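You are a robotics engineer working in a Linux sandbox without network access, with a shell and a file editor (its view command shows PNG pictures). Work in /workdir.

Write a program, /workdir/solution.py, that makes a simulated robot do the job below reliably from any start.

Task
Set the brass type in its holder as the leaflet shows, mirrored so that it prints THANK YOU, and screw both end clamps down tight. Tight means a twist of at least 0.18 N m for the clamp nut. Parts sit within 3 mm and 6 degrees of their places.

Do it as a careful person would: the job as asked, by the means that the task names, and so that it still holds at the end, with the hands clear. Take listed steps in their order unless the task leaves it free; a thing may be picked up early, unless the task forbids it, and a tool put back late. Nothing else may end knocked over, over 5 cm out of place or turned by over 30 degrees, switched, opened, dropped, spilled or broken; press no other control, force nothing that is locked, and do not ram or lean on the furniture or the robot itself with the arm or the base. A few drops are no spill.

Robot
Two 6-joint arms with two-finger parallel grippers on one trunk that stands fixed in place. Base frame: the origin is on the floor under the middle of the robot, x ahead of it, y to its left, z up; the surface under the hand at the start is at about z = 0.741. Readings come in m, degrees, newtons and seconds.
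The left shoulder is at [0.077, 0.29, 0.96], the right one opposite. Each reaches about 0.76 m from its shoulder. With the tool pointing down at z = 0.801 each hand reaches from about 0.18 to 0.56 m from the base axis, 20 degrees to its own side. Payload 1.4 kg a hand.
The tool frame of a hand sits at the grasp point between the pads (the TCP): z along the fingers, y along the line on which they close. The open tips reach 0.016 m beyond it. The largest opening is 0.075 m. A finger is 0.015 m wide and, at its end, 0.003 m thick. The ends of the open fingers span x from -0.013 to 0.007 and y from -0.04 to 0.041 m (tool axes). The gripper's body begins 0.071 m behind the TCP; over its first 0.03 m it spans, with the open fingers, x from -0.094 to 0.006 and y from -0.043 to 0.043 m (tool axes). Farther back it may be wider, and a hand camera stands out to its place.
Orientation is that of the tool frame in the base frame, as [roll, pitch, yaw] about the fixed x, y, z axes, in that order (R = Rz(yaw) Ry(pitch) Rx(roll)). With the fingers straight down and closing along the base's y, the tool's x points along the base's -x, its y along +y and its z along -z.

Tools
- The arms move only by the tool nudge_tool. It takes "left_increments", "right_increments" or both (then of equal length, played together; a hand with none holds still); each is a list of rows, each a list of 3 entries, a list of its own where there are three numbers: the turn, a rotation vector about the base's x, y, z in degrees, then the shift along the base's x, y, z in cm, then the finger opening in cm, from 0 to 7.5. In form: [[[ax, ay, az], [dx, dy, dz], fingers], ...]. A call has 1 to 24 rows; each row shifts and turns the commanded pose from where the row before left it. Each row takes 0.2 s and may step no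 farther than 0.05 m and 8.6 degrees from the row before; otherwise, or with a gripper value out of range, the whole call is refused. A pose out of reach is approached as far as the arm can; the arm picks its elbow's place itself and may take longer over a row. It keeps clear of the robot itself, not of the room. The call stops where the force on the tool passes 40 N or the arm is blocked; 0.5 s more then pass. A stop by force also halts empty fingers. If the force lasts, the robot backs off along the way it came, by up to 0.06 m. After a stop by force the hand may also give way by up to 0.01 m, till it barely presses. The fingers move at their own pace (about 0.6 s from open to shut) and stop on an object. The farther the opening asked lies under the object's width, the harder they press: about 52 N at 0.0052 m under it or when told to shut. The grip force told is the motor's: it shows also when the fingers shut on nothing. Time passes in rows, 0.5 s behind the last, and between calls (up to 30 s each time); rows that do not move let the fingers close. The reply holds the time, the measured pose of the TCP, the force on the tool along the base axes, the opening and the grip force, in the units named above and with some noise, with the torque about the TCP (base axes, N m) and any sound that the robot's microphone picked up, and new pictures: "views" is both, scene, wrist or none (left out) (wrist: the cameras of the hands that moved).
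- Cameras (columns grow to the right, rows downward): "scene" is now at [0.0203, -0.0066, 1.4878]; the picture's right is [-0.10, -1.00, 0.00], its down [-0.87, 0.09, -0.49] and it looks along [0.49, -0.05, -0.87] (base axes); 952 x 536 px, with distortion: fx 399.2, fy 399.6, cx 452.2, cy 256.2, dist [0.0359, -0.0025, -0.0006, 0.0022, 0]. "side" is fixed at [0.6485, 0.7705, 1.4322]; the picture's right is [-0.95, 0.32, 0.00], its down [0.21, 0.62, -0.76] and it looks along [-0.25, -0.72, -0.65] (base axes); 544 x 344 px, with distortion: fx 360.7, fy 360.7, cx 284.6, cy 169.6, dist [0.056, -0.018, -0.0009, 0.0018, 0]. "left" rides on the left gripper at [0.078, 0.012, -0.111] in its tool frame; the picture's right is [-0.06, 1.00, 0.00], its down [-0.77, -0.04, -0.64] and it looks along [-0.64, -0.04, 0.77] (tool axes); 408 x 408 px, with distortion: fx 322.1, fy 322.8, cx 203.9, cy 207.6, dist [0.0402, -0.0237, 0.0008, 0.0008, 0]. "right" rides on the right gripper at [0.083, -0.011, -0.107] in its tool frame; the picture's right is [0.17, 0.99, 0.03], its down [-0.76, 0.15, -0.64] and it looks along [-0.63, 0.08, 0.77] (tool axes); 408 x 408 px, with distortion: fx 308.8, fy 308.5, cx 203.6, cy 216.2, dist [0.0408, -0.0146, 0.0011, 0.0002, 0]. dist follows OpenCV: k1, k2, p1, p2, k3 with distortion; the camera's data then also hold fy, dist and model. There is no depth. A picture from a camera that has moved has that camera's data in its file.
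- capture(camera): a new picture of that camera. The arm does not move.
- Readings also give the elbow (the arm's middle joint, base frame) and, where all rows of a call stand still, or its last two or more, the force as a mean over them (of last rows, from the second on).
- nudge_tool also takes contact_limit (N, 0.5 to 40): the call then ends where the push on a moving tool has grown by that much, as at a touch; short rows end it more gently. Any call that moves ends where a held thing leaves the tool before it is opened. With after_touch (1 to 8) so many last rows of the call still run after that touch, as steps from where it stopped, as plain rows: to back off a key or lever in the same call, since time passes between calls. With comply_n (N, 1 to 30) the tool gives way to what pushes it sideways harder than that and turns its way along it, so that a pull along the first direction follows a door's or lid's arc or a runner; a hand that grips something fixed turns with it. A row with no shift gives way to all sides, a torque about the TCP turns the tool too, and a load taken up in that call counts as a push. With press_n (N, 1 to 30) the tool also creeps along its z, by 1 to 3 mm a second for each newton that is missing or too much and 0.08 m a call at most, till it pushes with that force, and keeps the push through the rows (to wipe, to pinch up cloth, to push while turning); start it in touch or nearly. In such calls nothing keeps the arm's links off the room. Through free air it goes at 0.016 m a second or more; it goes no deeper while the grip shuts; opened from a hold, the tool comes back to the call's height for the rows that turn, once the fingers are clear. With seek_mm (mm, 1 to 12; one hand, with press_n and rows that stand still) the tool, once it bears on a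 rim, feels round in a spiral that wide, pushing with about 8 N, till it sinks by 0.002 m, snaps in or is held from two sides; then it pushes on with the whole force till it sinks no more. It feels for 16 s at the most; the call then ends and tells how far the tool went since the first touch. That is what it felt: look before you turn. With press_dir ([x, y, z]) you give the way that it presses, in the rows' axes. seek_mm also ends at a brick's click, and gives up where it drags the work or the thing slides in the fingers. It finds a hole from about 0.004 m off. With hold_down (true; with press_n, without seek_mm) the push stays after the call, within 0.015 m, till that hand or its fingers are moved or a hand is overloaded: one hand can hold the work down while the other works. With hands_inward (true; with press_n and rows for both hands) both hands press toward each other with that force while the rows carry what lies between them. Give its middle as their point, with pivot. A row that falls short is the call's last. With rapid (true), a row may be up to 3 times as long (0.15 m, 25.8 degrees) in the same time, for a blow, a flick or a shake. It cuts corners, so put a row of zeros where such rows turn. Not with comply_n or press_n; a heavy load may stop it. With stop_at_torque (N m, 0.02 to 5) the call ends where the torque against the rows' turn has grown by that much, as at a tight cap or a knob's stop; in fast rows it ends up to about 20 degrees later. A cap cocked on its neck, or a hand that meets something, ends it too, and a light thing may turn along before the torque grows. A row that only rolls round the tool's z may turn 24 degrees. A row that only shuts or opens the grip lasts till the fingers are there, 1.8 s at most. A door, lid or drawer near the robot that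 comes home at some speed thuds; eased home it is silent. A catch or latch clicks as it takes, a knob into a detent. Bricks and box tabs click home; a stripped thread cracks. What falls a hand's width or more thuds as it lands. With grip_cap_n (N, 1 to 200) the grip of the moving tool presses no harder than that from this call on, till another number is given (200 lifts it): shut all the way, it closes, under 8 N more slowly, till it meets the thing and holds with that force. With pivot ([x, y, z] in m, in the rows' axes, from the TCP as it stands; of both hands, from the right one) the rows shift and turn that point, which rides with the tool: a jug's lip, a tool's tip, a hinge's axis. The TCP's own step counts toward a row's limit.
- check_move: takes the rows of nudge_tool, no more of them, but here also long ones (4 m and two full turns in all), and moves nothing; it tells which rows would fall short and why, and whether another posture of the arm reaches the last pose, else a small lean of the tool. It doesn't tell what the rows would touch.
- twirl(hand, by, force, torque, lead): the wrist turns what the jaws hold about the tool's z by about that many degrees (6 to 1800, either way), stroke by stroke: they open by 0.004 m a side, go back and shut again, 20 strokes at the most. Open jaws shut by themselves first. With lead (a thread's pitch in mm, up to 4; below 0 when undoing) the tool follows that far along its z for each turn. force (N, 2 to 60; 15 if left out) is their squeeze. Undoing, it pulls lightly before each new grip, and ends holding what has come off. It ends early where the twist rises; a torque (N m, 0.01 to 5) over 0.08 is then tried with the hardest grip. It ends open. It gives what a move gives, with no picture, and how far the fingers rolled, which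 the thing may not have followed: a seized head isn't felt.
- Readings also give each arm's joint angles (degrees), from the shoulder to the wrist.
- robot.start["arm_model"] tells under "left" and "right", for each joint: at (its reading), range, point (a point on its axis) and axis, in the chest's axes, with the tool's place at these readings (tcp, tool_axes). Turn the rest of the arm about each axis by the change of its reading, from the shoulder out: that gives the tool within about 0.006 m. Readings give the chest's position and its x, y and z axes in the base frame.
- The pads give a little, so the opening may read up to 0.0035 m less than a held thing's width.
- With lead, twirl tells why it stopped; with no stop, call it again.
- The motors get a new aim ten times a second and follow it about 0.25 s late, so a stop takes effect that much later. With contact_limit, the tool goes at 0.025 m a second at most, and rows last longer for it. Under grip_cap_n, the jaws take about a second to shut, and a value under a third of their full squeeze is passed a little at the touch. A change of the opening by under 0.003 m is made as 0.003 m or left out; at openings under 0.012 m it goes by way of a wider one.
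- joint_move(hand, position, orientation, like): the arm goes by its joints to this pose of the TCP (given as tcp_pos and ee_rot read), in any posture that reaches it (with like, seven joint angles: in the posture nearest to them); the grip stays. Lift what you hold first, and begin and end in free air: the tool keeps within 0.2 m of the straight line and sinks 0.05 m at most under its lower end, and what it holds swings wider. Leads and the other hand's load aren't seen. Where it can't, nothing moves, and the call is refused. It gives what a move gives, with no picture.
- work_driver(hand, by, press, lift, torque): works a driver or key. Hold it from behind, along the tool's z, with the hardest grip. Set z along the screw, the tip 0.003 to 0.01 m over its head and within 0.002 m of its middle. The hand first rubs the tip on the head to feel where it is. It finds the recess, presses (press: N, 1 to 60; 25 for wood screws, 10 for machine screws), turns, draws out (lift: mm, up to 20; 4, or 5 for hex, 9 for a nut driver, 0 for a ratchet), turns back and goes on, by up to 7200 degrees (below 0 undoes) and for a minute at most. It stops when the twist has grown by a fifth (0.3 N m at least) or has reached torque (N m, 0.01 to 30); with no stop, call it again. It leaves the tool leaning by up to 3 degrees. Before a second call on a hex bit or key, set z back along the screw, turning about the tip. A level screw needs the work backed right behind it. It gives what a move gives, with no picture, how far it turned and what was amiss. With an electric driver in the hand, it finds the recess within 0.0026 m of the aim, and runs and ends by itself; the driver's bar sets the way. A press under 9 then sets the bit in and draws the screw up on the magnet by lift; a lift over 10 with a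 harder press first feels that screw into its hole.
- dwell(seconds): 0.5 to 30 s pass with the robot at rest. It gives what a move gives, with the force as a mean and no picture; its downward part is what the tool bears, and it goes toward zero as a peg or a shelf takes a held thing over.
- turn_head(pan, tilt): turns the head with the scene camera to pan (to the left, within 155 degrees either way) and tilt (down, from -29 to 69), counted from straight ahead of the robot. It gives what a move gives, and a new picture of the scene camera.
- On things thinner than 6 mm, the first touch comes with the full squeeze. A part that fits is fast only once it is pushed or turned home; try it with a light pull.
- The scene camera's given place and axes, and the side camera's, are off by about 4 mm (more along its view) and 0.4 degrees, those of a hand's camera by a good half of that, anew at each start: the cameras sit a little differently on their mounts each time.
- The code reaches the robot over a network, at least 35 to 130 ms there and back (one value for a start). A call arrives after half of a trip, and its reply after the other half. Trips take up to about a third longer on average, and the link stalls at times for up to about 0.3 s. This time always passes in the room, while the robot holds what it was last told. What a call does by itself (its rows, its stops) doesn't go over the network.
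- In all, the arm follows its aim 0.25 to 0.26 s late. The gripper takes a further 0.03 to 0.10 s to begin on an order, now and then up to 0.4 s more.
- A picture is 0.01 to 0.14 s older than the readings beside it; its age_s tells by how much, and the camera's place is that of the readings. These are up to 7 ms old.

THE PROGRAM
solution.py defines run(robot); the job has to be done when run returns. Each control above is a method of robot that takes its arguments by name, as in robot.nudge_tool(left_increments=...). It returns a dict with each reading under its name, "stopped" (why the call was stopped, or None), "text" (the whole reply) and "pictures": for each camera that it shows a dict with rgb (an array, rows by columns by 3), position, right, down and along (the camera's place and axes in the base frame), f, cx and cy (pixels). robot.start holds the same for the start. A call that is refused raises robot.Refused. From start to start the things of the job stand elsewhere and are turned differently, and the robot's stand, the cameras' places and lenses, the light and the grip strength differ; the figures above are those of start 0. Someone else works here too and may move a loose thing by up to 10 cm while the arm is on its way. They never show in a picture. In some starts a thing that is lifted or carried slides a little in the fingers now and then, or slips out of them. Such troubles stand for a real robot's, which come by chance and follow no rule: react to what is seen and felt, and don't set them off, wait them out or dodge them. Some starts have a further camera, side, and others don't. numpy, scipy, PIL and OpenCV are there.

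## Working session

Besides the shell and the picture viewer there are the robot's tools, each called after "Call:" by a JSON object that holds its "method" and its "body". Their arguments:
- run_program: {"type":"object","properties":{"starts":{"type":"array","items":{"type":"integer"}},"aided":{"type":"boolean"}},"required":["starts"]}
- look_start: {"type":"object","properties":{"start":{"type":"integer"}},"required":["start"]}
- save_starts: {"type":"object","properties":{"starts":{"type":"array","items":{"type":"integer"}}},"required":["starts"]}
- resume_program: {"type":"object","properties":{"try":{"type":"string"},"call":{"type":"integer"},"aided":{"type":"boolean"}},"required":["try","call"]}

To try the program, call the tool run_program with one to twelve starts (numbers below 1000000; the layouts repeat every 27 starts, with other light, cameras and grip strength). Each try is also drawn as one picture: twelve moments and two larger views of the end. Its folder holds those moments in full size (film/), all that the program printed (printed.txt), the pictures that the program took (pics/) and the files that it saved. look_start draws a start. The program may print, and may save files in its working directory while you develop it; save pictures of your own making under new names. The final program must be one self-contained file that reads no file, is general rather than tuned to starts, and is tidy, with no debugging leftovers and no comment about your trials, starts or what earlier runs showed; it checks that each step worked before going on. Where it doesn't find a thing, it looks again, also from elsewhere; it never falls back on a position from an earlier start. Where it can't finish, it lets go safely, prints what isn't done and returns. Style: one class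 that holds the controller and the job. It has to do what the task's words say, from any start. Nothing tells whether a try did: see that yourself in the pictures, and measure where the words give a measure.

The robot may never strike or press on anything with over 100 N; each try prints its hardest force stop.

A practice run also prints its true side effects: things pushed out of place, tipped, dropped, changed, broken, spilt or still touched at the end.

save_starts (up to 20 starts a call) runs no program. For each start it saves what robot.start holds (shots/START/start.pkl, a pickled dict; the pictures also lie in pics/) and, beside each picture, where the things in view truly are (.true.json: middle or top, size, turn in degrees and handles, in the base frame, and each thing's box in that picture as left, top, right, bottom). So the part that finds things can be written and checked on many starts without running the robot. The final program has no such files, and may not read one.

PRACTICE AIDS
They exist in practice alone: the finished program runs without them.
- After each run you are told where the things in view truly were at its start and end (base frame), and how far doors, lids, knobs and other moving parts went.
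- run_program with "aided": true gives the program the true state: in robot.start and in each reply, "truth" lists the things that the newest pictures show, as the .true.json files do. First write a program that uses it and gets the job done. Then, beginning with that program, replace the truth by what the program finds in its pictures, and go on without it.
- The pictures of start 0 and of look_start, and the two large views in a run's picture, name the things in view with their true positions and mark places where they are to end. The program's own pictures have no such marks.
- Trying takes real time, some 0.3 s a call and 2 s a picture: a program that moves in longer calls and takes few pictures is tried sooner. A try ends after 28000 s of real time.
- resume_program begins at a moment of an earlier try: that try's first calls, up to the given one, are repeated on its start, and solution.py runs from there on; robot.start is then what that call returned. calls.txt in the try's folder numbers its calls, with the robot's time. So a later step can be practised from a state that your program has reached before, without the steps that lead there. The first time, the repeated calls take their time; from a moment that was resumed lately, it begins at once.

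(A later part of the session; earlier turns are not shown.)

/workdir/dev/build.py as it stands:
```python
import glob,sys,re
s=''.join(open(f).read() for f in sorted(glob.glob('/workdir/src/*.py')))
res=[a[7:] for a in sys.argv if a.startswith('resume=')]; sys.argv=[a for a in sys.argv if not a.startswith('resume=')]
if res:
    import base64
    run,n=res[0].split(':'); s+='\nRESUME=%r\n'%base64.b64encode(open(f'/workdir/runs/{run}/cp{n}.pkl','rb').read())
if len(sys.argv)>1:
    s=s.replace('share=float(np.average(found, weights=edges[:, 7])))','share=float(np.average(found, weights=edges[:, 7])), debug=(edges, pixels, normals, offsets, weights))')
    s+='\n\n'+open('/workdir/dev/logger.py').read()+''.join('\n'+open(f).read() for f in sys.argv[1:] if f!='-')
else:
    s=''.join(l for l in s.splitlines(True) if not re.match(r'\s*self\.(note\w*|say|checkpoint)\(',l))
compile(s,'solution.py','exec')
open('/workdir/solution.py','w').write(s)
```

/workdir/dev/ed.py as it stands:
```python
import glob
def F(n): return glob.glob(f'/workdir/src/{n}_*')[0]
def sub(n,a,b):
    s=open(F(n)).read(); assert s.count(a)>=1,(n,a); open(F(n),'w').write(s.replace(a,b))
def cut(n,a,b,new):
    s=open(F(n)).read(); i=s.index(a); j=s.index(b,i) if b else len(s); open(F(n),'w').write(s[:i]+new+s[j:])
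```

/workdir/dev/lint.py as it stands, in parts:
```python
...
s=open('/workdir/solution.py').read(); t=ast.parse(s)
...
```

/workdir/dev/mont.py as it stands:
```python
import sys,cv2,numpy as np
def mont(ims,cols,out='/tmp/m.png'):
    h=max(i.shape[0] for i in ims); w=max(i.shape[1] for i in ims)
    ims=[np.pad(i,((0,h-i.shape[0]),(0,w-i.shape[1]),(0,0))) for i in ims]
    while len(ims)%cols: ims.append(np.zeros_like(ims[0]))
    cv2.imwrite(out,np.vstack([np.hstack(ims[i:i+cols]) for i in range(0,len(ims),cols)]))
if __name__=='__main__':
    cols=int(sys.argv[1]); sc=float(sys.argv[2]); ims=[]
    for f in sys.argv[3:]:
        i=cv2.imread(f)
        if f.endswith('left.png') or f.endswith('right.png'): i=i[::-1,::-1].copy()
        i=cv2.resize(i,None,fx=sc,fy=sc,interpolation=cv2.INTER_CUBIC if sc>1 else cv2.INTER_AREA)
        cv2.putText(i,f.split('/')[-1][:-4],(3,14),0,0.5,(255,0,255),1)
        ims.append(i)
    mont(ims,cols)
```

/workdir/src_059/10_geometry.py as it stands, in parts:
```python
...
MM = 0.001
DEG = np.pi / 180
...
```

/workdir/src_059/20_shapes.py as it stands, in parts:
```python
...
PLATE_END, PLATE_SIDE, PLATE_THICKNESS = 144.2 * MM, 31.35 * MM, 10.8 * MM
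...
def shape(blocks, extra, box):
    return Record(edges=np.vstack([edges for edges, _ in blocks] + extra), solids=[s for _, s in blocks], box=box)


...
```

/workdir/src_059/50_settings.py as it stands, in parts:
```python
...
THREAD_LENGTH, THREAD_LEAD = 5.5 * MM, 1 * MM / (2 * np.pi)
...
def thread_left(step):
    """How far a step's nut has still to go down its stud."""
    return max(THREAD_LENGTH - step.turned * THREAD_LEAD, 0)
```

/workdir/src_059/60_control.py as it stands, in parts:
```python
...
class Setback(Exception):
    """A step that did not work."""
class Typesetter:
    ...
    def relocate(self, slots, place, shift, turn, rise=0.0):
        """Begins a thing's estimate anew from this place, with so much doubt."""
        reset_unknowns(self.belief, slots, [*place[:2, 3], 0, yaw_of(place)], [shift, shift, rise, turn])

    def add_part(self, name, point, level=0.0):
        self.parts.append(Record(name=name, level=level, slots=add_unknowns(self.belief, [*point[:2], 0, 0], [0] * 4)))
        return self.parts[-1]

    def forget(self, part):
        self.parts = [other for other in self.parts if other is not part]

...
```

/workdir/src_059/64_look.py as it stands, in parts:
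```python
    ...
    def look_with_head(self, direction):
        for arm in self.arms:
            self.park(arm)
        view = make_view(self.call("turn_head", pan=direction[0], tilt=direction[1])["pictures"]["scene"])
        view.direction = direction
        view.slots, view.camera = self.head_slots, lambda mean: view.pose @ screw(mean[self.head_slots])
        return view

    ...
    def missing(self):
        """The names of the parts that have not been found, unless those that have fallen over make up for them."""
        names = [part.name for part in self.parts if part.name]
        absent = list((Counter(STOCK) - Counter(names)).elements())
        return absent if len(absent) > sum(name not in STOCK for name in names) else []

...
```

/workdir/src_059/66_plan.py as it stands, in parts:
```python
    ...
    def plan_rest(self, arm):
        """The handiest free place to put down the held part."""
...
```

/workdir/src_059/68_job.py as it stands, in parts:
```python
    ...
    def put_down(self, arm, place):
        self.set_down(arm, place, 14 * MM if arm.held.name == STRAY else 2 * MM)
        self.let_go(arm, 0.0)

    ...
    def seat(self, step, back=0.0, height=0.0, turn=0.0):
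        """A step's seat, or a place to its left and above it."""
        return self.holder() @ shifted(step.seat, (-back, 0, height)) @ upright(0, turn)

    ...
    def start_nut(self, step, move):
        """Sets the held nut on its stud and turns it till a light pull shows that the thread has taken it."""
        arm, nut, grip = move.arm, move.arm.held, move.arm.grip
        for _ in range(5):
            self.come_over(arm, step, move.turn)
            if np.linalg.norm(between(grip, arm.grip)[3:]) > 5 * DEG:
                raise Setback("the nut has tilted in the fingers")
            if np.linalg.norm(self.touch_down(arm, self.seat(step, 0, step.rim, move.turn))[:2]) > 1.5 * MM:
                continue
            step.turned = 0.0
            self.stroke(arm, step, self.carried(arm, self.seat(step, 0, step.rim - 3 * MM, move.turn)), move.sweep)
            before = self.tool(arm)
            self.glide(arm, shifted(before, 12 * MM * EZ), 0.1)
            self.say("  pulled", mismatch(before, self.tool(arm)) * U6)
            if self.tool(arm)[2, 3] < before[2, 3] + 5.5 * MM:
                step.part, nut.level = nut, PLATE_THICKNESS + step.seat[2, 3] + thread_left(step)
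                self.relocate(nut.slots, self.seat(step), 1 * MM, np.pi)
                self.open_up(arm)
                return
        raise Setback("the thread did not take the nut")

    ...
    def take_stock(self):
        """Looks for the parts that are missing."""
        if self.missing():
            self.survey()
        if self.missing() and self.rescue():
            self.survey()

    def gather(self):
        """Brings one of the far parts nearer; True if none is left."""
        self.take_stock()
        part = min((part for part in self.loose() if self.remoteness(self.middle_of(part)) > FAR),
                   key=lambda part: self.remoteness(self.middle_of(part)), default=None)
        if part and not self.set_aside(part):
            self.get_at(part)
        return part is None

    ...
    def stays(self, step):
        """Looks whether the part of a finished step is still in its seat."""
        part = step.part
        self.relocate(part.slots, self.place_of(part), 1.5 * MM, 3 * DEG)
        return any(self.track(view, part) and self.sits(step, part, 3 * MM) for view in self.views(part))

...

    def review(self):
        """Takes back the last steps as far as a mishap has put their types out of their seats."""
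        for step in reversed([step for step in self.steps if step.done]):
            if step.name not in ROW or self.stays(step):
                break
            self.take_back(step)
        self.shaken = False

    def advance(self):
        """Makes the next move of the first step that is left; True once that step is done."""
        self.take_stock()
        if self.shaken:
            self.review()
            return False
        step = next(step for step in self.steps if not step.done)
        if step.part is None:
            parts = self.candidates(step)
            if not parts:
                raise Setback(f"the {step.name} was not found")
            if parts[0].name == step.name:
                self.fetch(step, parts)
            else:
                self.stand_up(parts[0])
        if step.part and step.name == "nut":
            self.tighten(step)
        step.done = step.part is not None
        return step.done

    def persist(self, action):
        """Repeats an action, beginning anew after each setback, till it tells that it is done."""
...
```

View /workdir/runs/059_start1214/film.png

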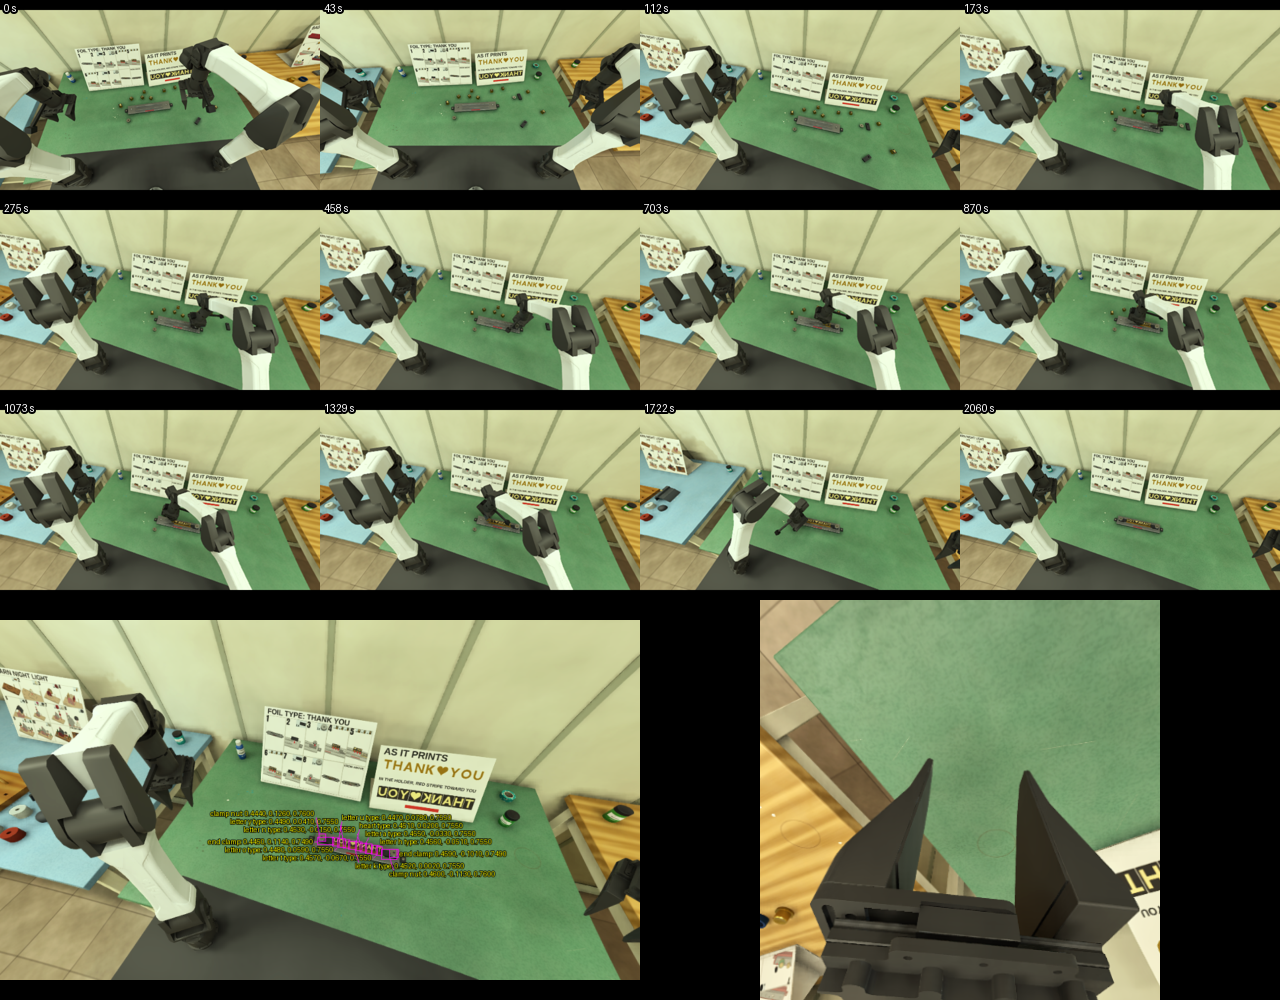

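Call:
{"method": "run_program", "body": {"starts": [1224,1225,1226,1227,1228,1229,1230,1231,1232,1233,1234,1235]}}

```text
start 1224: the program ran to its end; ended at 1949 s after 1258 calls; force stops 0; side effects: none; picture: runs/060_start1224/film.png
truly, at the start (base frame, m): letter t type middle [0.628, 0.183, 0.743], turned 36.0 degrees; letter h type middle [0.448, 0.338, 0.743], turned 159.0 degrees; letter a type middle [0.267, -0.108, 0.743], turned -46.0 degrees; letter n type middle [0.429, 0.129, 0.743], turned -136.0 degrees; letter k type middle [0.473, 0.49, 0.743], turned 160.0 degrees; heart type middle [0.646, 0.294, 0.743], turned 134.0 degrees; letter y type middle [0.616, 0.104, 0.743], turned 140.0 degrees; letter o type middle [0.548, 0.412, 0.743], turned 37.0 degrees; letter u type middle [0.565, -0.098, 0.743], turned -11.0 degrees; end clamp middle [0.552, -0.227, 0.736], turned -10.0 degrees; end clamp middle [0.562, 0.289, 0.736], turned 105.0 degrees; clamp nut middle [0.615, 0.033, 0.737], turned 51.0 degrees; clamp nut middle [0.374, 0.087, 0.737], turned 29.0 degrees
truly, at the end (base frame, m): letter t type middle [0.499, -0.001, 0.755], turned -96.0 degrees; letter h type middle [0.5, 0.015, 0.755], turned 84.0 degrees; letter a type middle [0.502, 0.033, 0.755], turned -96.0 degrees; letter n type middle [0.504, 0.051, 0.755], turned 84.0 degrees; letter k type middle [0.506, 0.068, 0.755], turned -96.0 degrees; heart type middle [0.508, 0.088, 0.755], turned -96.0 degrees; letter y type middle [0.51, 0.107, 0.755], turned -96.0 degrees; letter o type middle [0.512, 0.126, 0.755], turned 84.0 degrees; letter u type middle [0.514, 0.145, 0.755], turned -95.0 degrees; end clamp middle [0.517, 0.179, 0.748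], turned 84.0 degrees; end clamp middle [0.496, -0.034, 0.748], turned -96.0 degrees; clamp nut middle [0.519, 0.192, 0.76], turned -15.0 degrees; clamp nut middle [0.494, -0.046, 0.76], turned -172.0 degrees; glitter jar middle [0.669, -0.531, 0.752], turned -74.0 degrees
Setback: the K is not where it was
The type is set and both clamps are tight.

start 1225: the program ran to its end; ended at 1787 s after 1180 calls; force stops 0; side effects: none; picture: runs/060_start1225/film.png
truly, at the start (base frame, m): letter t type middle [0.556, 0.156, 0.759], turned 125.0 degrees; letter h type middle [0.578, -0.008, 0.759], turned -147.0 degrees; letter a type middle [0.312, 0.038, 0.759], turned -41.0 degrees; letter n type middle [0.376, 0.391, 0.759], turned 104.0 degrees; letter k type middle [0.339, 0.297, 0.759], turned 83.0 degrees; heart type middle [0.359, 0.129, 0.759], turned 164.0 degrees; letter y type middle [0.441, 0.259, 0.759], turned -131.0 degrees; letter o type middle [0.571, 0.086, 0.759], turned 141.0 degrees; letter u type middle [0.528, 0.206, 0.759], turned -14.0 degrees; end clamp middle [0.265, -0.131, 0.752], turned -151.0 degrees; end clamp middle [0.503, 0.061, 0.752], turned -37.0 degrees; clamp nut middle [0.564, 0.444, 0.753], turned -96.0 degrees; clamp nut middle [0.512, -0.265, 0.753], turned 121.0 degrees; leaflet middle [0.74, 0.335, 0.88], turned -84.0 degrees; proof card middle [0.637, -0.239, 0.854], turned -82.0 degrees
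truly, at the end (base frame, m): letter t type middle [0.441, 0.009, 0.771], turned -84.0 degrees; letter h type middle [0.44, 0.026, 0.771], turned -84.0 degrees; letter a type middle [0.438, 0.043, 0.771], turned -84.0 degrees; letter n type middle [0.436, 0.061, 0.771], turned -84.0 degrees; letter k type middle [0.434, 0.078, 0.771], turned -84.0 degrees; heart type middle [0.432, 0.097, 0.771], turned -84.0 degrees; letter y type middle [0.43, 0.118, 0.771], turned -84.0 degrees; letter o type middle [0.428, 0.136, 0.771], turned 96.0 degrees; letter u type middle [0.426, 0.154, 0.771], turned -84.0 degrees; end clamp middle [0.423, 0.188, 0.764], turned 96.0 degrees; end clamp middle [0.445, -0.024, 0.764], turned -84.0 degrees; clamp nut middle [0.421, 0.201, 0.776], turned 134.0 degrees; clamp nut middle [0.446, -0.037, 0.776], turned -40.0 degrees
Setback: stopped in row 6 (right hand): the held thing left the tool; the commanded pose is now the measured one
Setback: stopped in row 7 (right hand): the held thing left the tool; the commanded pose is now the measured one
The type is set and both clamps are tight.

start 1226: the program ran to its end; ended at 1875 s after 1258 calls; force stops 0; side effects: none; picture: runs/060_start1226/film.png
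truly, at the start (base frame, m): letter t type middle [0.423, -0.152, 0.744], turned -30.0 degrees; letter h type middle [0.398, 0.048, 0.744], turned -90.0 degrees; letter a type middle [0.484, -0.193, 0.744], turned -137.0 degrees; letter n type middle [0.671, 0.053, 0.744], turned -146.0 degrees; letter k type middle [0.631, 0.075, 0.744], turned 137.0 degrees; heart type middle [0.545, 0.131, 0.744], turned -68.0 degrees; letter y type middle [0.363, -0.1, 0.744], turned -167.0 degrees; letter o type middle [0.582, -0.304, 0.744], turned -51.0 degrees; letter u type middle [0.692, -0.249, 0.744], turned 24.0 degrees; end clamp middle [0.459, -0.107, 0.738], turned 106.0 degrees; end clamp middle [0.622, -0.137, 0.738], turned -6.0 degrees; clamp nut middle [0.536, -0.48, 0.738], turned 46.0 degrees; clamp nut middle [0.541, 0.242, 0.738], turned 46.0 degrees
truly, at the end (base frame, m): letter t type middle [0.548, -0.138, 0.756], turned -86.0 degrees; letter h type middle [0.547, -0.122, 0.756], turned -86.0 degrees; letter a type middle [0.546, -0.104, 0.756], turned -86.0 degrees; letter n type middle [0.544, -0.086, 0.756], turned -86.0 degrees; letter k type middle [0.543, -0.069, 0.756], turned -87.0 degrees; heart type middle [0.542, -0.05, 0.756], turned -87.0 degrees; letter y type middle [0.541, -0.029, 0.756], turned -86.0 degrees; letter o type middle [0.539, -0.01, 0.756], turned 94.0 degrees; letter u type middle [0.538, 0.01, 0.756], turned -86.0 degrees; end clamp middle [0.55, -0.171, 0.75], turned -86.0 degrees; end clamp middle [0.535, 0.044, 0.75], turned 94.0 degrees; clamp nut middle [0.551, -0.183, 0.761], turned -85.0 degrees; clamp nut middle [0.535, 0.055, 0.761], turned -40.0 degrees
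The type is set and both clamps are tight.

start 1227: the program ran to its end; ended at 1962 s after 1283 calls; force stops 0; side effects: none; picture: runs/060_start1227/film.png
truly, at the start (base frame, m): letter t type middle [0.465, -0.002, 0.749], turned 127.0 degrees; letter h type middle [0.706, 0.021, 0.749], turned 133.0 degrees; letter a type middle [0.384, -0.001, 0.749], turned -121.0 degrees; letter n type middle [0.651, 0.283, 0.749], turned -75.0 degrees; letter k type middle [0.555, -0.167, 0.749], turned -80.0 degrees; heart type middle [0.645, 0.146, 0.749], turned -129.0 degrees; letter y type middle [0.418, 0.298, 0.749], turned 111.0 degrees; letter o type middle [0.513, -0.305, 0.749], turned 126.0 degrees; letter u type middle [0.6, 0.299, 0.749], turned -168.0 degrees; end clamp middle [0.505, -0.398, 0.742], turned 85.0 degrees; end clamp middle [0.453, 0.083, 0.742], turned -151.0 degrees; clamp nut middle [0.486, 0.373, 0.743], turned 103.0 degrees; clamp nut middle [0.394, -0.21, 0.743], turned 157.0 degrees
truly, at the end (base frame, m): letter t type middle [0.539, -0.058, 0.761], turned -95.0 degrees; letter h type middle [0.54, -0.042, 0.761], turned 85.0 degrees; letter a type middle [0.542, -0.024, 0.761], turned -96.0 degrees; letter n type middle [0.543, -0.004, 0.761], turned -95.0 degrees; letter k type middle [0.545, 0.012, 0.761], turned -95.0 degrees; heart type middle [0.547, 0.031, 0.761], turned -95.0 degrees; letter y type middle [0.549, 0.051, 0.761], turned -96.0 degrees; letter o type middle [0.551, 0.07, 0.761], turned 85.0 degrees; letter u type middle [0.552, 0.088, 0.761], turned -95.0 degrees; end clamp middle [0.535, -0.092, 0.754], turned -95.0 degrees; end clamp middle [0.556, 0.122, 0.754], turned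 85.0 degrees; clamp nut middle [0.556, 0.134, 0.766], turned 0.0 degrees; clamp nut middle [0.534, -0.104, 0.766], turned -169.0 degrees
Setback: the nut is not where it was
The type is set and both clamps are tight.

start 1228: the program ran to its end; ended at 1816 s after 1145 calls; force stops 0; side effects: none; picture: runs/060_start1228/film.png
truly, at the start (base frame, m): letter t type middle [0.551, -0.04, 0.743], turned -19.0 degrees; letter h type middle [0.582, 0.216, 0.743], turned 169.0 degrees; letter a type middle [0.59, -0.289, 0.743], turned -13.0 degrees; letter n type middle [0.537, -0.138, 0.743], turned 17.0 degrees; letter k type middle [0.557, 0.136, 0.743], turned 25.0 degrees; heart type middle [0.534, 0.076, 0.743], turned 13.0 degrees; letter y type middle [0.328, -0.075, 0.743], turned 80.0 degrees; letter o type middle [0.574, -0.005, 0.743], turned 24.0 degrees; letter u type middle [0.32, 0.031, 0.743], turned 95.0 degrees; end clamp middle [0.593, -0.104, 0.737], turned 25.0 degrees; end clamp middle [0.431, 0.302, 0.737], turned -125.0 degrees; clamp nut middle [0.52, -0.293, 0.738], turned -168.0 degrees; clamp nut middle [0.349, -0.019, 0.738], turned 49.0 degrees; proof card middle [0.745, -0.238, 0.838], turned -102.0 degrees
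truly, at the end (base frame, m): letter t type middle [0.445, -0.039, 0.755], turned -95.0 degrees; letter h type middle [0.446, -0.022, 0.755], turned 85.0 degrees; letter a type middle [0.447, -0.005, 0.755], turned -95.0 degrees; letter n type middle [0.449, 0.013, 0.755], turned 85.0 degrees; letter k type middle [0.45, 0.03, 0.755], turned -95.0 degrees; heart type middle [0.452, 0.049, 0.755], turned -95.0 degrees; letter y type middle [0.453, 0.069, 0.755], turned -95.0 degrees; letter o type middle [0.454, 0.088, 0.755], turned 86.0 degrees; letter u type middle [0.456, 0.107, 0.755], turned -94.0 degrees; end clamp middle [0.458, 0.141, 0.749], turned 87.0 degrees; end clamp middle [0.442, -0.073, 0.749], turned -94.0 degrees; clamp nut middle [0.459, 0.154, 0.761], turned 94.0 degrees; clamp nut middle [0.441, -0.085, 0.761], turned -165.0 degrees; glitter jar middle [0.627, -0.559, 0.753], turned -150.0 degrees
The type is set and both clamps are tight.

start 1229: the program ran to its end; ended at 1850 s after 1158 calls; force stops 0; side effects: none; picture: runs/060_start1229/film.png
truly, at the start (base frame, m): letter t type middle [0.638, 0.343, 0.755], turned 99.0 degrees; letter h type middle [0.327, -0.001, 0.755], turned -42.0 degrees; letter a type middle [0.539, -0.058, 0.755], turned 46.0 degrees; letter n type middle [0.604, 0.104, 0.755], turned -154.0 degrees; letter k type middle [0.548, 0.059, 0.755], turned 167.0 degrees; heart type middle [0.389, 0.027, 0.755], turned 174.0 degrees; letter y type middle [0.593, -0.346, 0.755], turned 155.0 degrees; letter o type middle [0.456, 0.367, 0.755], turned -98.0 degrees; letter u type middle [0.315, -0.068, 0.755], turned -1.0 degrees; end clamp middle [0.431, -0.236, 0.749], turned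 74.0 degrees; end clamp middle [0.523, 0.17, 0.749], turned -61.0 degrees; clamp nut middle [0.316, 0.14, 0.75], turned 100.0 degrees; clamp nut middle [0.417, -0.303, 0.75], turned 4.0 degrees; proof card middle [0.728, -0.236, 0.85], turned -93.0 degrees
truly, at the end (base frame, m): letter t type middle [0.451, -0.01, 0.767], turned -93.0 degrees; letter h type middle [0.451, 0.007, 0.767], turned 87.0 degrees; letter a type middle [0.453, 0.024, 0.767], turned -93.0 degrees; letter n type middle [0.453, 0.042, 0.767], turned 87.0 degrees; letter k type middle [0.454, 0.059, 0.767], turned -93.0 degrees; heart type middle [0.455, 0.078, 0.767], turned -93.0 degrees; letter y type middle [0.456, 0.1, 0.767], turned -93.0 degrees; letter o type middle [0.456, 0.12, 0.767], turned 88.0 degrees; letter u type middle [0.457, 0.138, 0.767], turned -92.0 degrees; end clamp middle [0.459, 0.172, 0.761], turned 88.0 degrees; end clamp middle [0.449, -0.043, 0.761], turned -93.0 degrees; clamp nut middle [0.459, 0.184, 0.773], turned 15.0 degrees; clamp nut middle [0.449, -0.055, 0.773], turned -166.0 degrees
Setback: stopped in row 13 (left hand): the held thing left the tool; the commanded pose is now the measured one
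Setback: stopped in row 7 (right hand): the held thing left the tool; the commanded pose is now the measured one
The type is set and both clamps are tight.

start 1230: the program ran to its end; ended at 1624 s after 1065 calls; force stops 0; side effects: none; picture: runs/060_start1230/film.png
truly, at the start (base frame, m): letter t type middle [0.504, 0.357, 0.752], turned 118.0 degrees; letter h type middle [0.531, -0.263, 0.752], turned -51.0 degrees; letter a type middle [0.569, 0.316, 0.752], turned -42.0 degrees; letter n type middle [0.604, 0.073, 0.752], turned 148.0 degrees; letter k type middle [0.496, 0.056, 0.752], turned -59.0 degrees; heart type middle [0.567, 0.043, 0.752], turned -53.0 degrees; letter y type middle [0.515, 0.137, 0.752], turned -135.0 degrees; letter o type middle [0.452, -0.166, 0.752], turned 132.0 degrees; letter u type middle [0.377, -0.046, 0.752], turned 16.0 degrees; end clamp middle [0.36, 0.097, 0.746], turned -135.0 degrees; end clamp middle [0.492, 0.257, 0.746], turned 67.0 degrees; clamp nut middle [0.513, -0.033, 0.746], turned 70.0 degrees; clamp nut middle [0.324, -0.183, 0.746], turned -83.0 degrees
truly, at the end (base frame, m): letter t type middle [0.443, -0.041, 0.764], turned -86.0 degrees; letter h type middle [0.442, -0.024, 0.764], turned 94.0 degrees; letter a type middle [0.441, -0.006, 0.764], turned -86.0 degrees; letter n type middle [0.439, 0.013, 0.764], turned 93.0 degrees; letter k type middle [0.438, 0.03, 0.764], turned -87.0 degrees; heart type middle [0.437, 0.049, 0.764], turned -86.0 degrees; letter y type middle [0.436, 0.069, 0.764], turned -86.0 degrees; letter o type middle [0.435, 0.088, 0.764], turned -86.0 degrees; letter u type middle [0.433, 0.106, 0.764], turned -86.0 degrees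; end clamp middle [0.444, -0.074, 0.758], turned -86.0 degrees; end clamp middle [0.43, 0.141, 0.758], turned 94.0 degrees; clamp nut middle [0.43, 0.153, 0.769], turned -13.0 degrees; clamp nut middle [0.446, -0.086, 0.769], turned 78.0 degrees
Setback: the nut has tilted in the fingers
The type is set and both clamps are tight.

start 1231: the program ran to its end; ended at 1590 s after 1058 calls; force stops 0; side effects: none; picture: runs/060_start1231/film.png
truly, at the start (base frame, m): letter t type middle [0.533, 0.342, 0.752], turned -50.0 degrees; letter h type middle [0.447, 0.2, 0.752], turned 169.0 degrees; letter a type middle [0.371, 0.108, 0.752], turned 94.0 degrees; letter n type middle [0.592, -0.194, 0.752], turned 162.0 degrees; letter k type middle [0.527, -0.057, 0.752], turned 24.0 degrees; heart type middle [0.321, -0.265, 0.752], turned 175.0 degrees; letter y type middle [0.538, 0.17, 0.752], turned -63.0 degrees; letter o type middle [0.352, -0.051, 0.752], turned -169.0 degrees; letter u type middle [0.372, 0.044, 0.752], turned -93.0 degrees; end clamp middle [0.509, -0.405, 0.745], turned 145.0 degrees; end clamp middle [0.299, 0.14, 0.745], turned 89.0 degrees; clamp nut middle [0.35, -0.091, 0.746], turned 53.0 degrees; clamp nut middle [0.461, -0.328, 0.746], turned 38.0 degrees
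truly, at the end (base frame, m): letter t type middle [0.451, -0.092, 0.764], turned -92.0 degrees; letter h type middle [0.452, -0.075, 0.764], turned 88.0 degrees; letter a type middle [0.452, -0.057, 0.764], turned -92.0 degrees; letter n type middle [0.453, -0.039, 0.764], turned -92.0 degrees; letter k type middle [0.453, -0.022, 0.764], turned -93.0 degrees; heart type middle [0.454, -0.003, 0.764], turned -92.0 degrees; letter y type middle [0.454, 0.018, 0.764], turned -92.0 degrees; letter o type middle [0.455, 0.037, 0.764], turned -92.0 degrees; letter u type middle [0.456, 0.055, 0.764], turned -92.0 degrees; end clamp middle [0.45, -0.125, 0.757], turned -92.0 degrees; end clamp middle [0.457, 0.089, 0.757], turned 88.0 degrees; clamp nut middle [0.45, -0.137, 0.769], turned -110.0 degrees; clamp nut middle [0.457, 0.102, 0.769], turned -53.0 degrees; glitter jar middle [0.626, -0.604, 0.768], turned -88.0 degrees
The type is set and both clamps are tight.

start 1232: the program ran to its end; ended at 2542 s after 1652 calls; force stops 0; side effects: none; picture: runs/060_start1232/film.png
truly, at the start (base frame, m): letter t type middle [0.59, -0.015, 0.744], turned -92.0 degrees; letter h type middle [0.436, 0.405, 0.744], turned -6.0 degrees; letter a type middle [0.425, -0.01, 0.744], turned -72.0 degrees; letter n type middle [0.358, 0.242, 0.744], turned 49.0 degrees; letter k type middle [0.632, -0.097, 0.744], turned -86.0 degrees; heart type middle [0.611, -0.062, 0.744], turned 116.0 degrees; letter y type middle [0.419, 0.126, 0.744], turned 64.0 degrees; letter o type middle [0.467, -0.134, 0.744], turned 1.0 degrees; letter u type middle [0.622, 0.39, 0.744], turned -150.0 degrees; end clamp middle [0.547, -0.184, 0.738], turned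 178.0 degrees; end clamp middle [0.693, -0.123, 0.738], turned -36.0 degrees; clamp nut middle [0.332, 0.128, 0.738], turned 9.0 degrees; clamp nut middle [0.426, 0.073, 0.738], turned -16.0 degrees
truly, at the end (base frame, m): letter t type middle [0.525, -0.013, 0.756], turned -90.0 degrees; letter h type middle [0.525, 0.004, 0.756], turned -90.0 degrees; letter a type middle [0.526, 0.023, 0.756], turned -90.0 degrees; letter n type middle [0.525, 0.041, 0.756], turned -90.0 degrees; letter k type middle [0.525, 0.06, 0.756], turned -90.0 degrees; heart type middle [0.525, 0.079, 0.756], turned -90.0 degrees; letter y type middle [0.525, 0.099, 0.756], turned -90.0 degrees; letter o type middle [0.525, 0.117, 0.756], turned -90.0 degrees; letter u type middle [0.525, 0.135, 0.756], turned -91.0 degrees; end clamp middle [0.525, -0.046, 0.75], turned -90.0 degrees; end clamp middle [0.525, 0.17, 0.75], turned 90.0 degrees; clamp nut middle [0.525, -0.058, 0.761], turned 164.0 degrees; clamp nut middle [0.525, 0.182, 0.761], turned -99.0 degrees
Setback: the nut is not where it was
Setback: stopped in row 8 (left hand): the held thing left the tool; the commanded pose is now the measured one
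Setback: stopped in row 9 (right hand): the held thing left the tool; the commanded pose is now the measured one
Setback: stopped in row 6 (right hand): the held thing left the tool; the commanded pose is now the measured one
Setback: stopped in row 7 (right hand): the held thing left the tool; the commanded pose is now the measured one
Setback: stopped in row 6 (right hand): the held thing left the tool; the commanded pose is now the measured one
The type is set and both clamps are tight.

start 1233: the program ran to its end; ended at 1717 s after 1120 calls; force stops 0; side effects: none; picture: runs/060_start1233/film.png
truly, at the start (base frame, m): letter t type middle [0.487, -0.284, 0.756], turned -21.0 degrees; letter h type middle [0.369, 0.298, 0.756], turned -29.0 degrees; letter a type middle [0.358, 0.028, 0.756], turned -157.0 degrees; letter n type middle [0.558, 0.228, 0.756], turned 163.0 degrees; letter k type middle [0.317, 0.07, 0.756], turned 103.0 degrees; heart type middle [0.515, 0.054, 0.756], turned -91.0 degrees; letter y type middle [0.641, 0.017, 0.756], turned -164.0 degrees; letter o type middle [0.325, 0.122, 0.756], turned 133.0 degrees; letter u type middle [0.374, -0.189, 0.756], turned 50.0 degrees; end clamp middle [0.351, -0.31, 0.75], turned 133.0 degrees; end clamp middle [0.534, -0.035, 0.75], turned -129.0 degrees; clamp nut middle [0.402, -0.333, 0.751], turned 17.0 degrees; clamp nut middle [0.392, 0.228, 0.751], turned 144.0 degrees; proof card middle [0.752, -0.263, 0.851], turned -110.0 degrees
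truly, at the end (base frame, m): letter t type middle [0.467, -0.07, 0.768], turned -91.0 degrees; letter h type middle [0.467, -0.054, 0.768], turned -91.0 degrees; letter a type middle [0.468, -0.036, 0.768], turned -91.0 degrees; letter n type middle [0.469, -0.017, 0.768], turned 89.0 degrees; letter k type middle [0.469, 0.0, 0.768], turned -91.0 degrees; heart type middle [0.47, 0.019, 0.768], turned -91.0 degrees; letter y type middle [0.47, 0.04, 0.768], turned -91.0 degrees; letter o type middle [0.47, 0.059, 0.768], turned 88.0 degrees; letter u type middle [0.471, 0.077, 0.768], turned -92.0 degrees; end clamp middle [0.466, -0.104, 0.762], turned -91.0 degrees; end clamp middle [0.471, 0.112, 0.762], turned 88.0 degrees; clamp nut middle [0.466, -0.115, 0.774], turned -140.0 degrees; clamp nut middle [0.472, 0.124, 0.774], turned 54.0 degrees
The type is set and both clamps are tight.

start 1234: the program ran to its end; ended at 1756 s after 1201 calls; force stops 0; side effects: none; picture: runs/060_start1234/film.png
truly, at the start (base frame, m): letter t type middle [0.516, -0.186, 0.758], turned -96.0 degrees; letter h type middle [0.568, 0.42, 0.758], turned 157.0 degrees; letter a type middle [0.523, 0.33, 0.758], turned -74.0 degrees; letter n type middle [0.405, 0.328, 0.758], turned 40.0 degrees; letter k type middle [0.623, -0.06, 0.758], turned 69.0 degrees; heart type middle [0.393, 0.145, 0.758], turned 166.0 degrees; letter y type middle [0.408, 0.034, 0.758], turned 151.0 degrees; letter o type middle [0.612, 0.012, 0.758], turned 138.0 degrees; letter u type middle [0.538, -0.095, 0.758], turned 150.0 degrees; end clamp middle [0.359, -0.141, 0.752], turned -96.0 degrees; end clamp middle [0.624, 0.397, 0.752], turned 50.0 degrees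; clamp nut middle [0.553, 0.132, 0.753], turned -99.0 degrees; clamp nut middle [0.438, -0.067, 0.753], turned 13.0 degrees
truly, at the end (base frame, m): letter t type middle [0.507, 0.072, 0.77], turned -88.0 degrees; letter h type middle [0.507, 0.089, 0.77], turned 92.0 degrees; letter a type middle [0.506, 0.106, 0.77], turned -88.0 degrees; letter n type middle [0.506, 0.124, 0.77], turned 92.0 degrees; letter k type middle [0.505, 0.142, 0.77], turned -89.0 degrees; heart type middle [0.505, 0.161, 0.77], turned -88.0 degrees; letter y type middle [0.504, 0.181, 0.77], turned -88.0 degrees; letter o type middle [0.504, 0.2, 0.77], turned 92.0 degrees; letter u type middle [0.503, 0.219, 0.77], turned -89.0 degrees; end clamp middle [0.508, 0.038, 0.764], turned -89.0 degrees; end clamp middle [0.502, 0.253, 0.764], turned 91.0 degrees; clamp nut middle [0.501, 0.266, 0.776], turned 172.0 degrees; clamp nut middle [0.509, 0.027, 0.776], turned -150.0 degrees
The type is set and both clamps are tight.

start 1235: the program ran to its end; ended at 2081 s after 1379 calls; force stops 0; side effects: none; picture: runs/060_start1235/film.png
truly, at the start (base frame, m): letter t type middle [0.453, -0.308, 0.742], turned -101.0 degrees; letter h type middle [0.446, 0.489, 0.742], turned 116.0 degrees; letter a type middle [0.442, -0.098, 0.742], turned -41.0 degrees; letter n type middle [0.334, -0.048, 0.742], turned 179.0 degrees; letter k type middle [0.448, 0.268, 0.742], turned -8.0 degrees; heart type middle [0.492, 0.226, 0.742], turned 162.0 degrees; letter y type middle [0.522, 0.32, 0.742], turned 108.0 degrees; letter o type middle [0.236, 0.11, 0.742], turned -54.0 degrees; letter u type middle [0.346, -0.203, 0.742], turned -39.0 degrees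; end clamp middle [0.357, 0.148, 0.736], turned -138.0 degrees; end clamp middle [0.547, 0.098, 0.736], turned -117.0 degrees; clamp nut middle [0.494, -0.18, 0.737], turned -166.0 degrees; clamp nut middle [0.558, 0.002, 0.737], turned 138.0 degrees; leaflet middle [0.664, 0.36, 0.863], turned -84.0 degrees
truly, at the end (base frame, m): letter t type middle [0.462, 0.008, 0.754], turned -84.0 degrees; letter h type middle [0.461, 0.024, 0.754], turned -84.0 degrees; letter a type middle [0.459, 0.042, 0.754], turned -84.0 degrees; letter n type middle [0.458, 0.06, 0.754], turned -85.0 degrees; letter k type middle [0.456, 0.08, 0.754], turned -85.0 degrees; heart type middle [0.454, 0.098, 0.754], turned -85.0 degrees; letter y type middle [0.452, 0.118, 0.754], turned -86.0 degrees; letter o type middle [0.45, 0.136, 0.754], turned -85.0 degrees; letter u type middle [0.449, 0.155, 0.754], turned -84.0 degrees; end clamp middle [0.465, -0.025, 0.748], turned -84.0 degrees; end clamp middle [0.445, 0.189, 0.748], turned 96.0 degrees; clamp nut middle [0.467, -0.037, 0.76], turned 17.0 degrees; clamp nut middle [0.444, 0.201, 0.765], turned 14.0 degrees; leaflet middle [0.664, 0.36, 0.863], turned -84.0 degrees
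Setback: stopped in row 9 (left hand): the held thing left the tool; the commanded pose is now the measured one
Setback: stopped in row 5 (left hand): the held thing left the tool; the commanded pose is now the measured one
Setback: the nut was not found
Setback: the nut was not found
Setback: the nut was not found
Setback: the nut was not found
Setback: the nut was not found
Setback: the nut was not found
Setback: the nut was not found
Setback: the nut was not found
Not done: nut
```

```bash
cd /workdir/dev; md5sum ../solution.py; python3 - <<'E'
import glob,cv2
from mont import mont
num=lambda f:int(f.split('/')[-1].split('_')[0])
fs=sorted(glob.glob('../runs/060_start1235/pics/*_left.png')+glob.glob('../runs/060_start1235/pics/*_right.png'),key=num)
print([num(f) for f in fs[-24:]])
ims=[]
for f in fs[-12:]:
    i=cv2.resize(cv2.imread(f)[::-1,::-1].copy(),(300,300),interpolation=cv2.INTER_AREA); cv2.putText(i,f.split('/')[-1][:-4],(3,14),0,0.5,(255,0,255),1); ims.append(i)
mont(ims,4)
E
awk '$1>=1235 && $1<=1310 {printf "%s %s %s | ", $1,$2,$4}' ../runs/060_start1235/calls.txt
```

```text
8d0d6c0999ae28b935509a29496f1bf6  ../solution.py
[1154, 1165, 1171, 1173, 1183, 1187, 1189, 1209, 1211, 1246, 1259, 1272, 1285, 1298, 1311, 1324, 1337, 1350, 1363, 1376, 1389, 1402, 1415, 1428]
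1235 1816.8 nudge_tool | 1236 1817.7 joint_move | 1237 1819.0 turn_head | 1238 1820.9 turn_head | 1239 1822.5 turn_head | 1240 1824.1 turn_head | 1241 1825.5 turn_head | 1242 1827.1 turn_head | 1243 1829.0 turn_head | 1244 1830.7 turn_head | 1245 1832.3 turn_head | 1246 1836.4 nudge_tool | 1247 1836.5 capture | 1248 1840.8 nudge_tool | 1249 1841.8 joint_move | 1250 1843.1 turn_head | 1251 1845.0 turn_head | 1252 1846.6 turn_head | 1253 1848.3 turn_head | 1254 1849.6 turn_head | 1255 1851.3 turn_head | 1256 1853.2 turn_head | 1257 1854.9 turn_head | 1258 1856.5 turn_head | 1259 1860.5 nudge_tool | 1260 1860.7 capture | 1261 1865.0 nudge_tool | 1262 1865.8 joint_move | 1263 1867.2 turn_head | 1264 1869.1 turn_head | 1265 1870.8 turn_head | 1266 1872.4 turn_head | 1267 1873.8 turn_head | 1268 1875.5 turn_head | 1269 1877.4 turn_head | 1270 1879.0 turn_head | 1271 1880.6 turn_head | 1272 1884.7 nudge_tool | 1273 1884.9 capture | 1274 1889.2 nudge_tool | 1275 1890.0 joint_move | 1276 1891.4 turn_head | 1277 1893.3 turn_head | 1278 1894.9 turn_head | 1279 1896.5 turn_head | 1280 1897.8 turn_head | 1281 1899.6 turn_head | 1282 1901.5 turn_head | 1283 1903.3 turn_head | 1284 1904.9 turn_head | 1285 1909.0 nudge_tool | 1286 1909.1 capture | 1287 1913.4 nudge_tool | 1288 1914.3 joint_move | 1289 1915.6 turn_head | 1290 1917.5 turn_head | 1291 1919.1 turn_head | 1292 1920.8 turn_head | 1293 1922.1 turn_head | 1294 1923.8 turn_head | 1295 1925.7 turn_head | 1296 1927.4 turn_head | 1297 1929.0 turn_head | 1298 1933.1 nudge_tool | 1299 1933.2 capture | 1300 1937.5 nudge_tool | 1301 1938.4 joint_move | 1302 1939.8 turn_head | 1303 1941.6 turn_head | 1304 1943.3 turn_head | 1305 1945.0 turn_head | 1306 1946.3 turn_head | 1307 1948.0 turn_head | 1308 1949.8 turn_head | 1309 1951.5 turn_head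 | 1310 1953.1 turn_head | 
```

View /tmp/m.png

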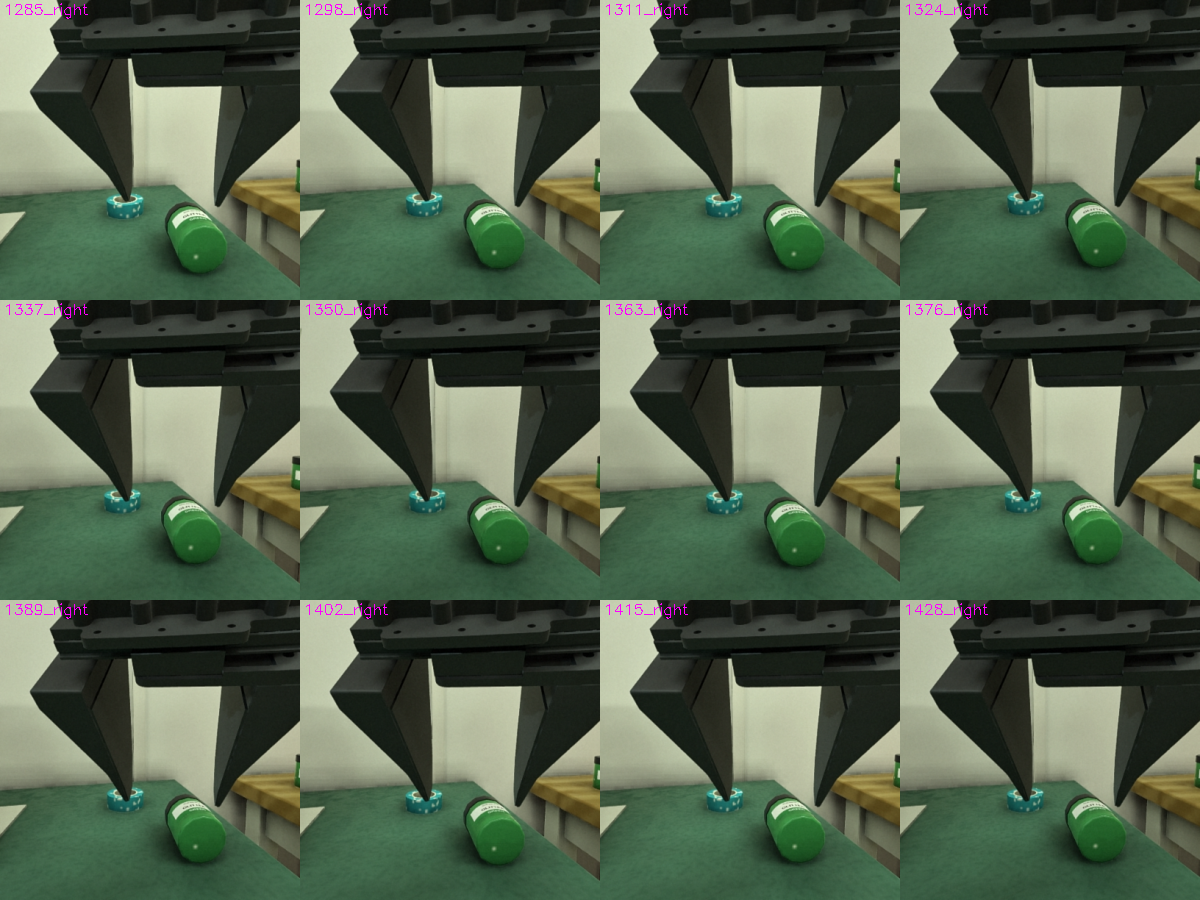

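```bash
cd /workdir/dev; awk '$1>=1130 && $1<=1200 {printf "%s %s %s | ", $1,$2,substr($4,1,3)}' ../runs/060_start1235/calls.txt; python3 mont.py 4 0.8 ../runs/060_start1235/pics/{1187_left,1189_left,1209_left,1211_left}.png; cp /tmp/m.png /tmp/m1.png; python3 - <<'E'
import cv2,glob,numpy as np
num=lambda f:int(f.split('/')[-1].split('_')[0])
fs=sorted(glob.glob('../runs/060_start1235/pics/*_scene.png'),key=num)
a=cv2.imread([f for f in fs if num(f)>1211][0]); b=cv2.imread(fs[1])
m=cv2.imread('/tmp/m1.png'); c=np.hstack([b[90:290,200:800],a[90:290,200:800]]); c=cv2.resize(c,(m.shape[1],int(200*m.shape[1]/1200)))
cv2.imwrite('/tmp/m.png',np.vstack([m,c]))
E
```

```text
1130 1627.2 nud | 1131 1628.3 nud | 1132 1629.3 nud | 1133 1630.4 nud | 1134 1631.4 nud | 1135 1632.5 nud | 1136 1633.5 nud | 1137 1634.5 nud | 1138 1635.6 nud | 1139 1641.0 nud | 1140 1644.7 nud | 1141 1646.7 nud | 1142 1648.4 nud | 1143 1654.0 nud | 1144 1658.7 nud | 1145 1660.1 nud | 1146 1660.2 cap | 1147 1662.1 nud | 1148 1662.4 cap | 1149 1663.5 nud | 1150 1664.5 nud | 1151 1665.6 nud | 1152 1666.6 nud | 1153 1667.7 nud | 1154 1668.7 nud | 1155 1669.7 nud | 1156 1670.8 nud | 1157 1671.8 nud | 1158 1672.9 nud | 1159 1673.9 nud | 1160 1675.0 nud | 1161 1676.0 nud | 1162 1677.1 nud | 1163 1678.1 nud | 1164 1679.2 nud | 1165 1685.7 nud | 1166 1689.3 nud | 1167 1691.1 nud | 1168 1691.9 nud | 1169 1693.1 nud | 1170 1694.8 nud | 1171 1695.6 joi | 1172 1701.1 nud | 1173 1701.9 nud | 1174 1702.8 joi | 1175 1704.2 tur | 1176 1705.8 tur | 1177 1707.8 tur | 1178 1709.5 tur | 1179 1711.1 tur | 1180 1712.3 joi | 1181 1716.0 nud | 1182 1716.1 cap | 1183 1720.4 nud | 1184 1721.3 joi | 1185 1722.6 tur | 1186 1724.5 tur | 1187 1726.2 tur | 1188 1727.8 tur | 1189 1729.1 tur | 1190 1730.9 tur | 1191 1732.8 tur | 1192 1734.5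 tur | 1193 1736.1 tur | 1194 1740.2 nud | 1195 1740.3 cap | 1196 1744.6 nud | 1197 1745.5 joi | 1198 1746.9 tur | 1199 1748.8 tur | 1200 1750.4 tur | 
```

View /tmp/m.png

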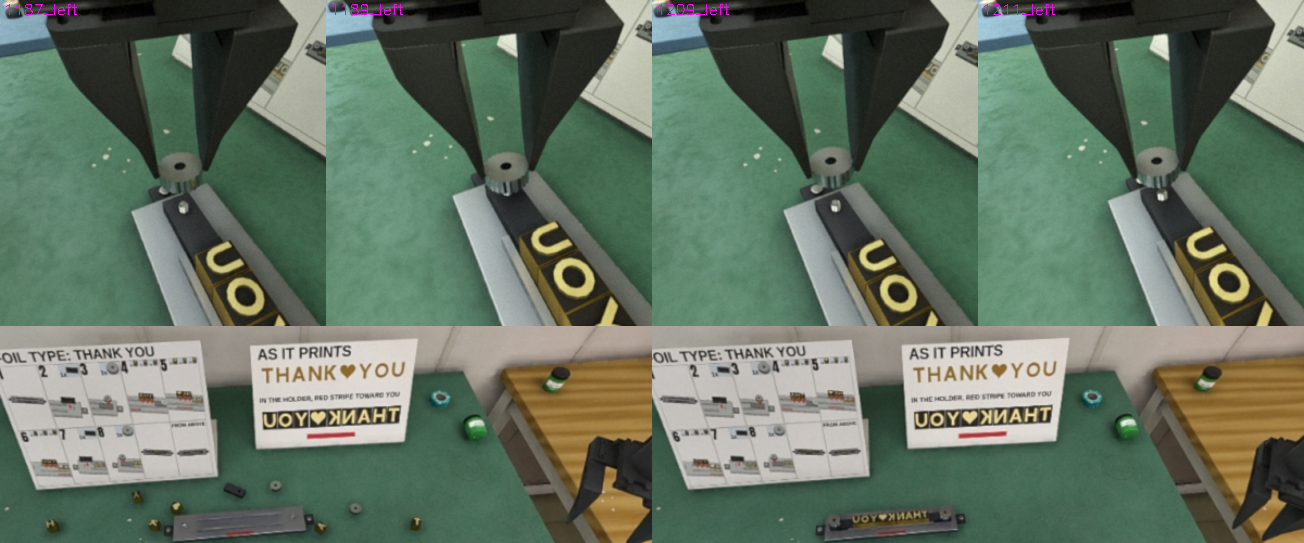

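```bash
cd /workdir/dev; python3 - <<'E'
from ed import *
sub(50,'''    return max(THREAD_LENGTH - step.turned * THREAD_LEAD, 0)
''','''    return max(THREAD_LENGTH - step.turned * THREAD_LEAD, 0)


def nut_level(step):
    return PLATE_THICKNESS + step.seat[2, 3] + thread_left(step)
''')
sub(68,'PLATE_THICKNESS + step.seat[2, 3] + thread_left(step)','nut_level(step)')
sub(68,'''    def review(self):''','''    def look_on_stud(self, step):
        """Looks whether a nut that has left the fingers has stayed on the step's stud."""
        step.part = self.add_part("nut", self.seat(step)[:3, 3], nut_level(step))
        if not self.stays(step):
            self.forget(step.part)
            step.part = None

    def review(self):''')
sub(68,'''        self.take_stock()
        if self.shaken:
            self.review()
            return False
        step = next(step for step in self.steps if not step.done)
''','''        step = next(step for step in self.steps if not step.done)
        if step.name == "nut" and step.part is None and "nut" in self.missing():
            self.look_on_stud(step)
        self.take_stock()
        if self.shaken:
            self.review()
            return False
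''')
E
cat > x_stud.py <<'E'
class G(Logged):
    def work(s):
        s.persist(s.prepare)
        for st in s.steps[:-1]:
            st.turned=99; st.part=s.add_part(st.name,s.seat(st)[:3,3],PLATE_THICKNESS+st.seat[2,3]); s.relocate(st.part.slots,s.seat(st),MM,DEG); st.done=True
        s.steps[-1].turned=195*DEG; s.shaken=True
        print(s.persist(s.advance)); s.persist(s.proofread); print([st.done for st in s.steps]); s.persist(s.stand_back); s.look_with_head((0,58))
JOB=G
E
cat > x_stud2.py <<'E'
class G(Logged):
    count=0
    def start_nut(s,step,move):
        s.count+=1; nut=move.arm.held
        if s.count==1:
            s.put_down(move.arm,s.plan_rest(move.arm)); s.forget(nut); raise Setback('test: lost on the bench')
        super().start_nut(step,move)
        if s.count==2:
            s.forget(nut); step.part=None; raise Setback('test: lost on the stud')
    def look_on_stud(s,step):
        super().look_on_stud(step); print('on stud:',step.part is not None)
    def work(s):
        s.persist(s.prepare); s.persist(s.gather)
        if int(abs(s.robot.start['left_tcp_pos'][0])*1e4)%2: s.steps=s.steps[-2:]+s.steps[:-2]
        print(s.persist(s.advance),s.persist(s.advance)); s.persist(s.stand_back); s.look_with_head((0,58))
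JOB=G
E
cd ..; python3 dev/build.py; python3 dev/lint.py; python3 dev/build.py dev/x_stud.py
```

```text
unused ['__init__']
default never overridden holder mean
attrs never read set()
long [] debug []
```

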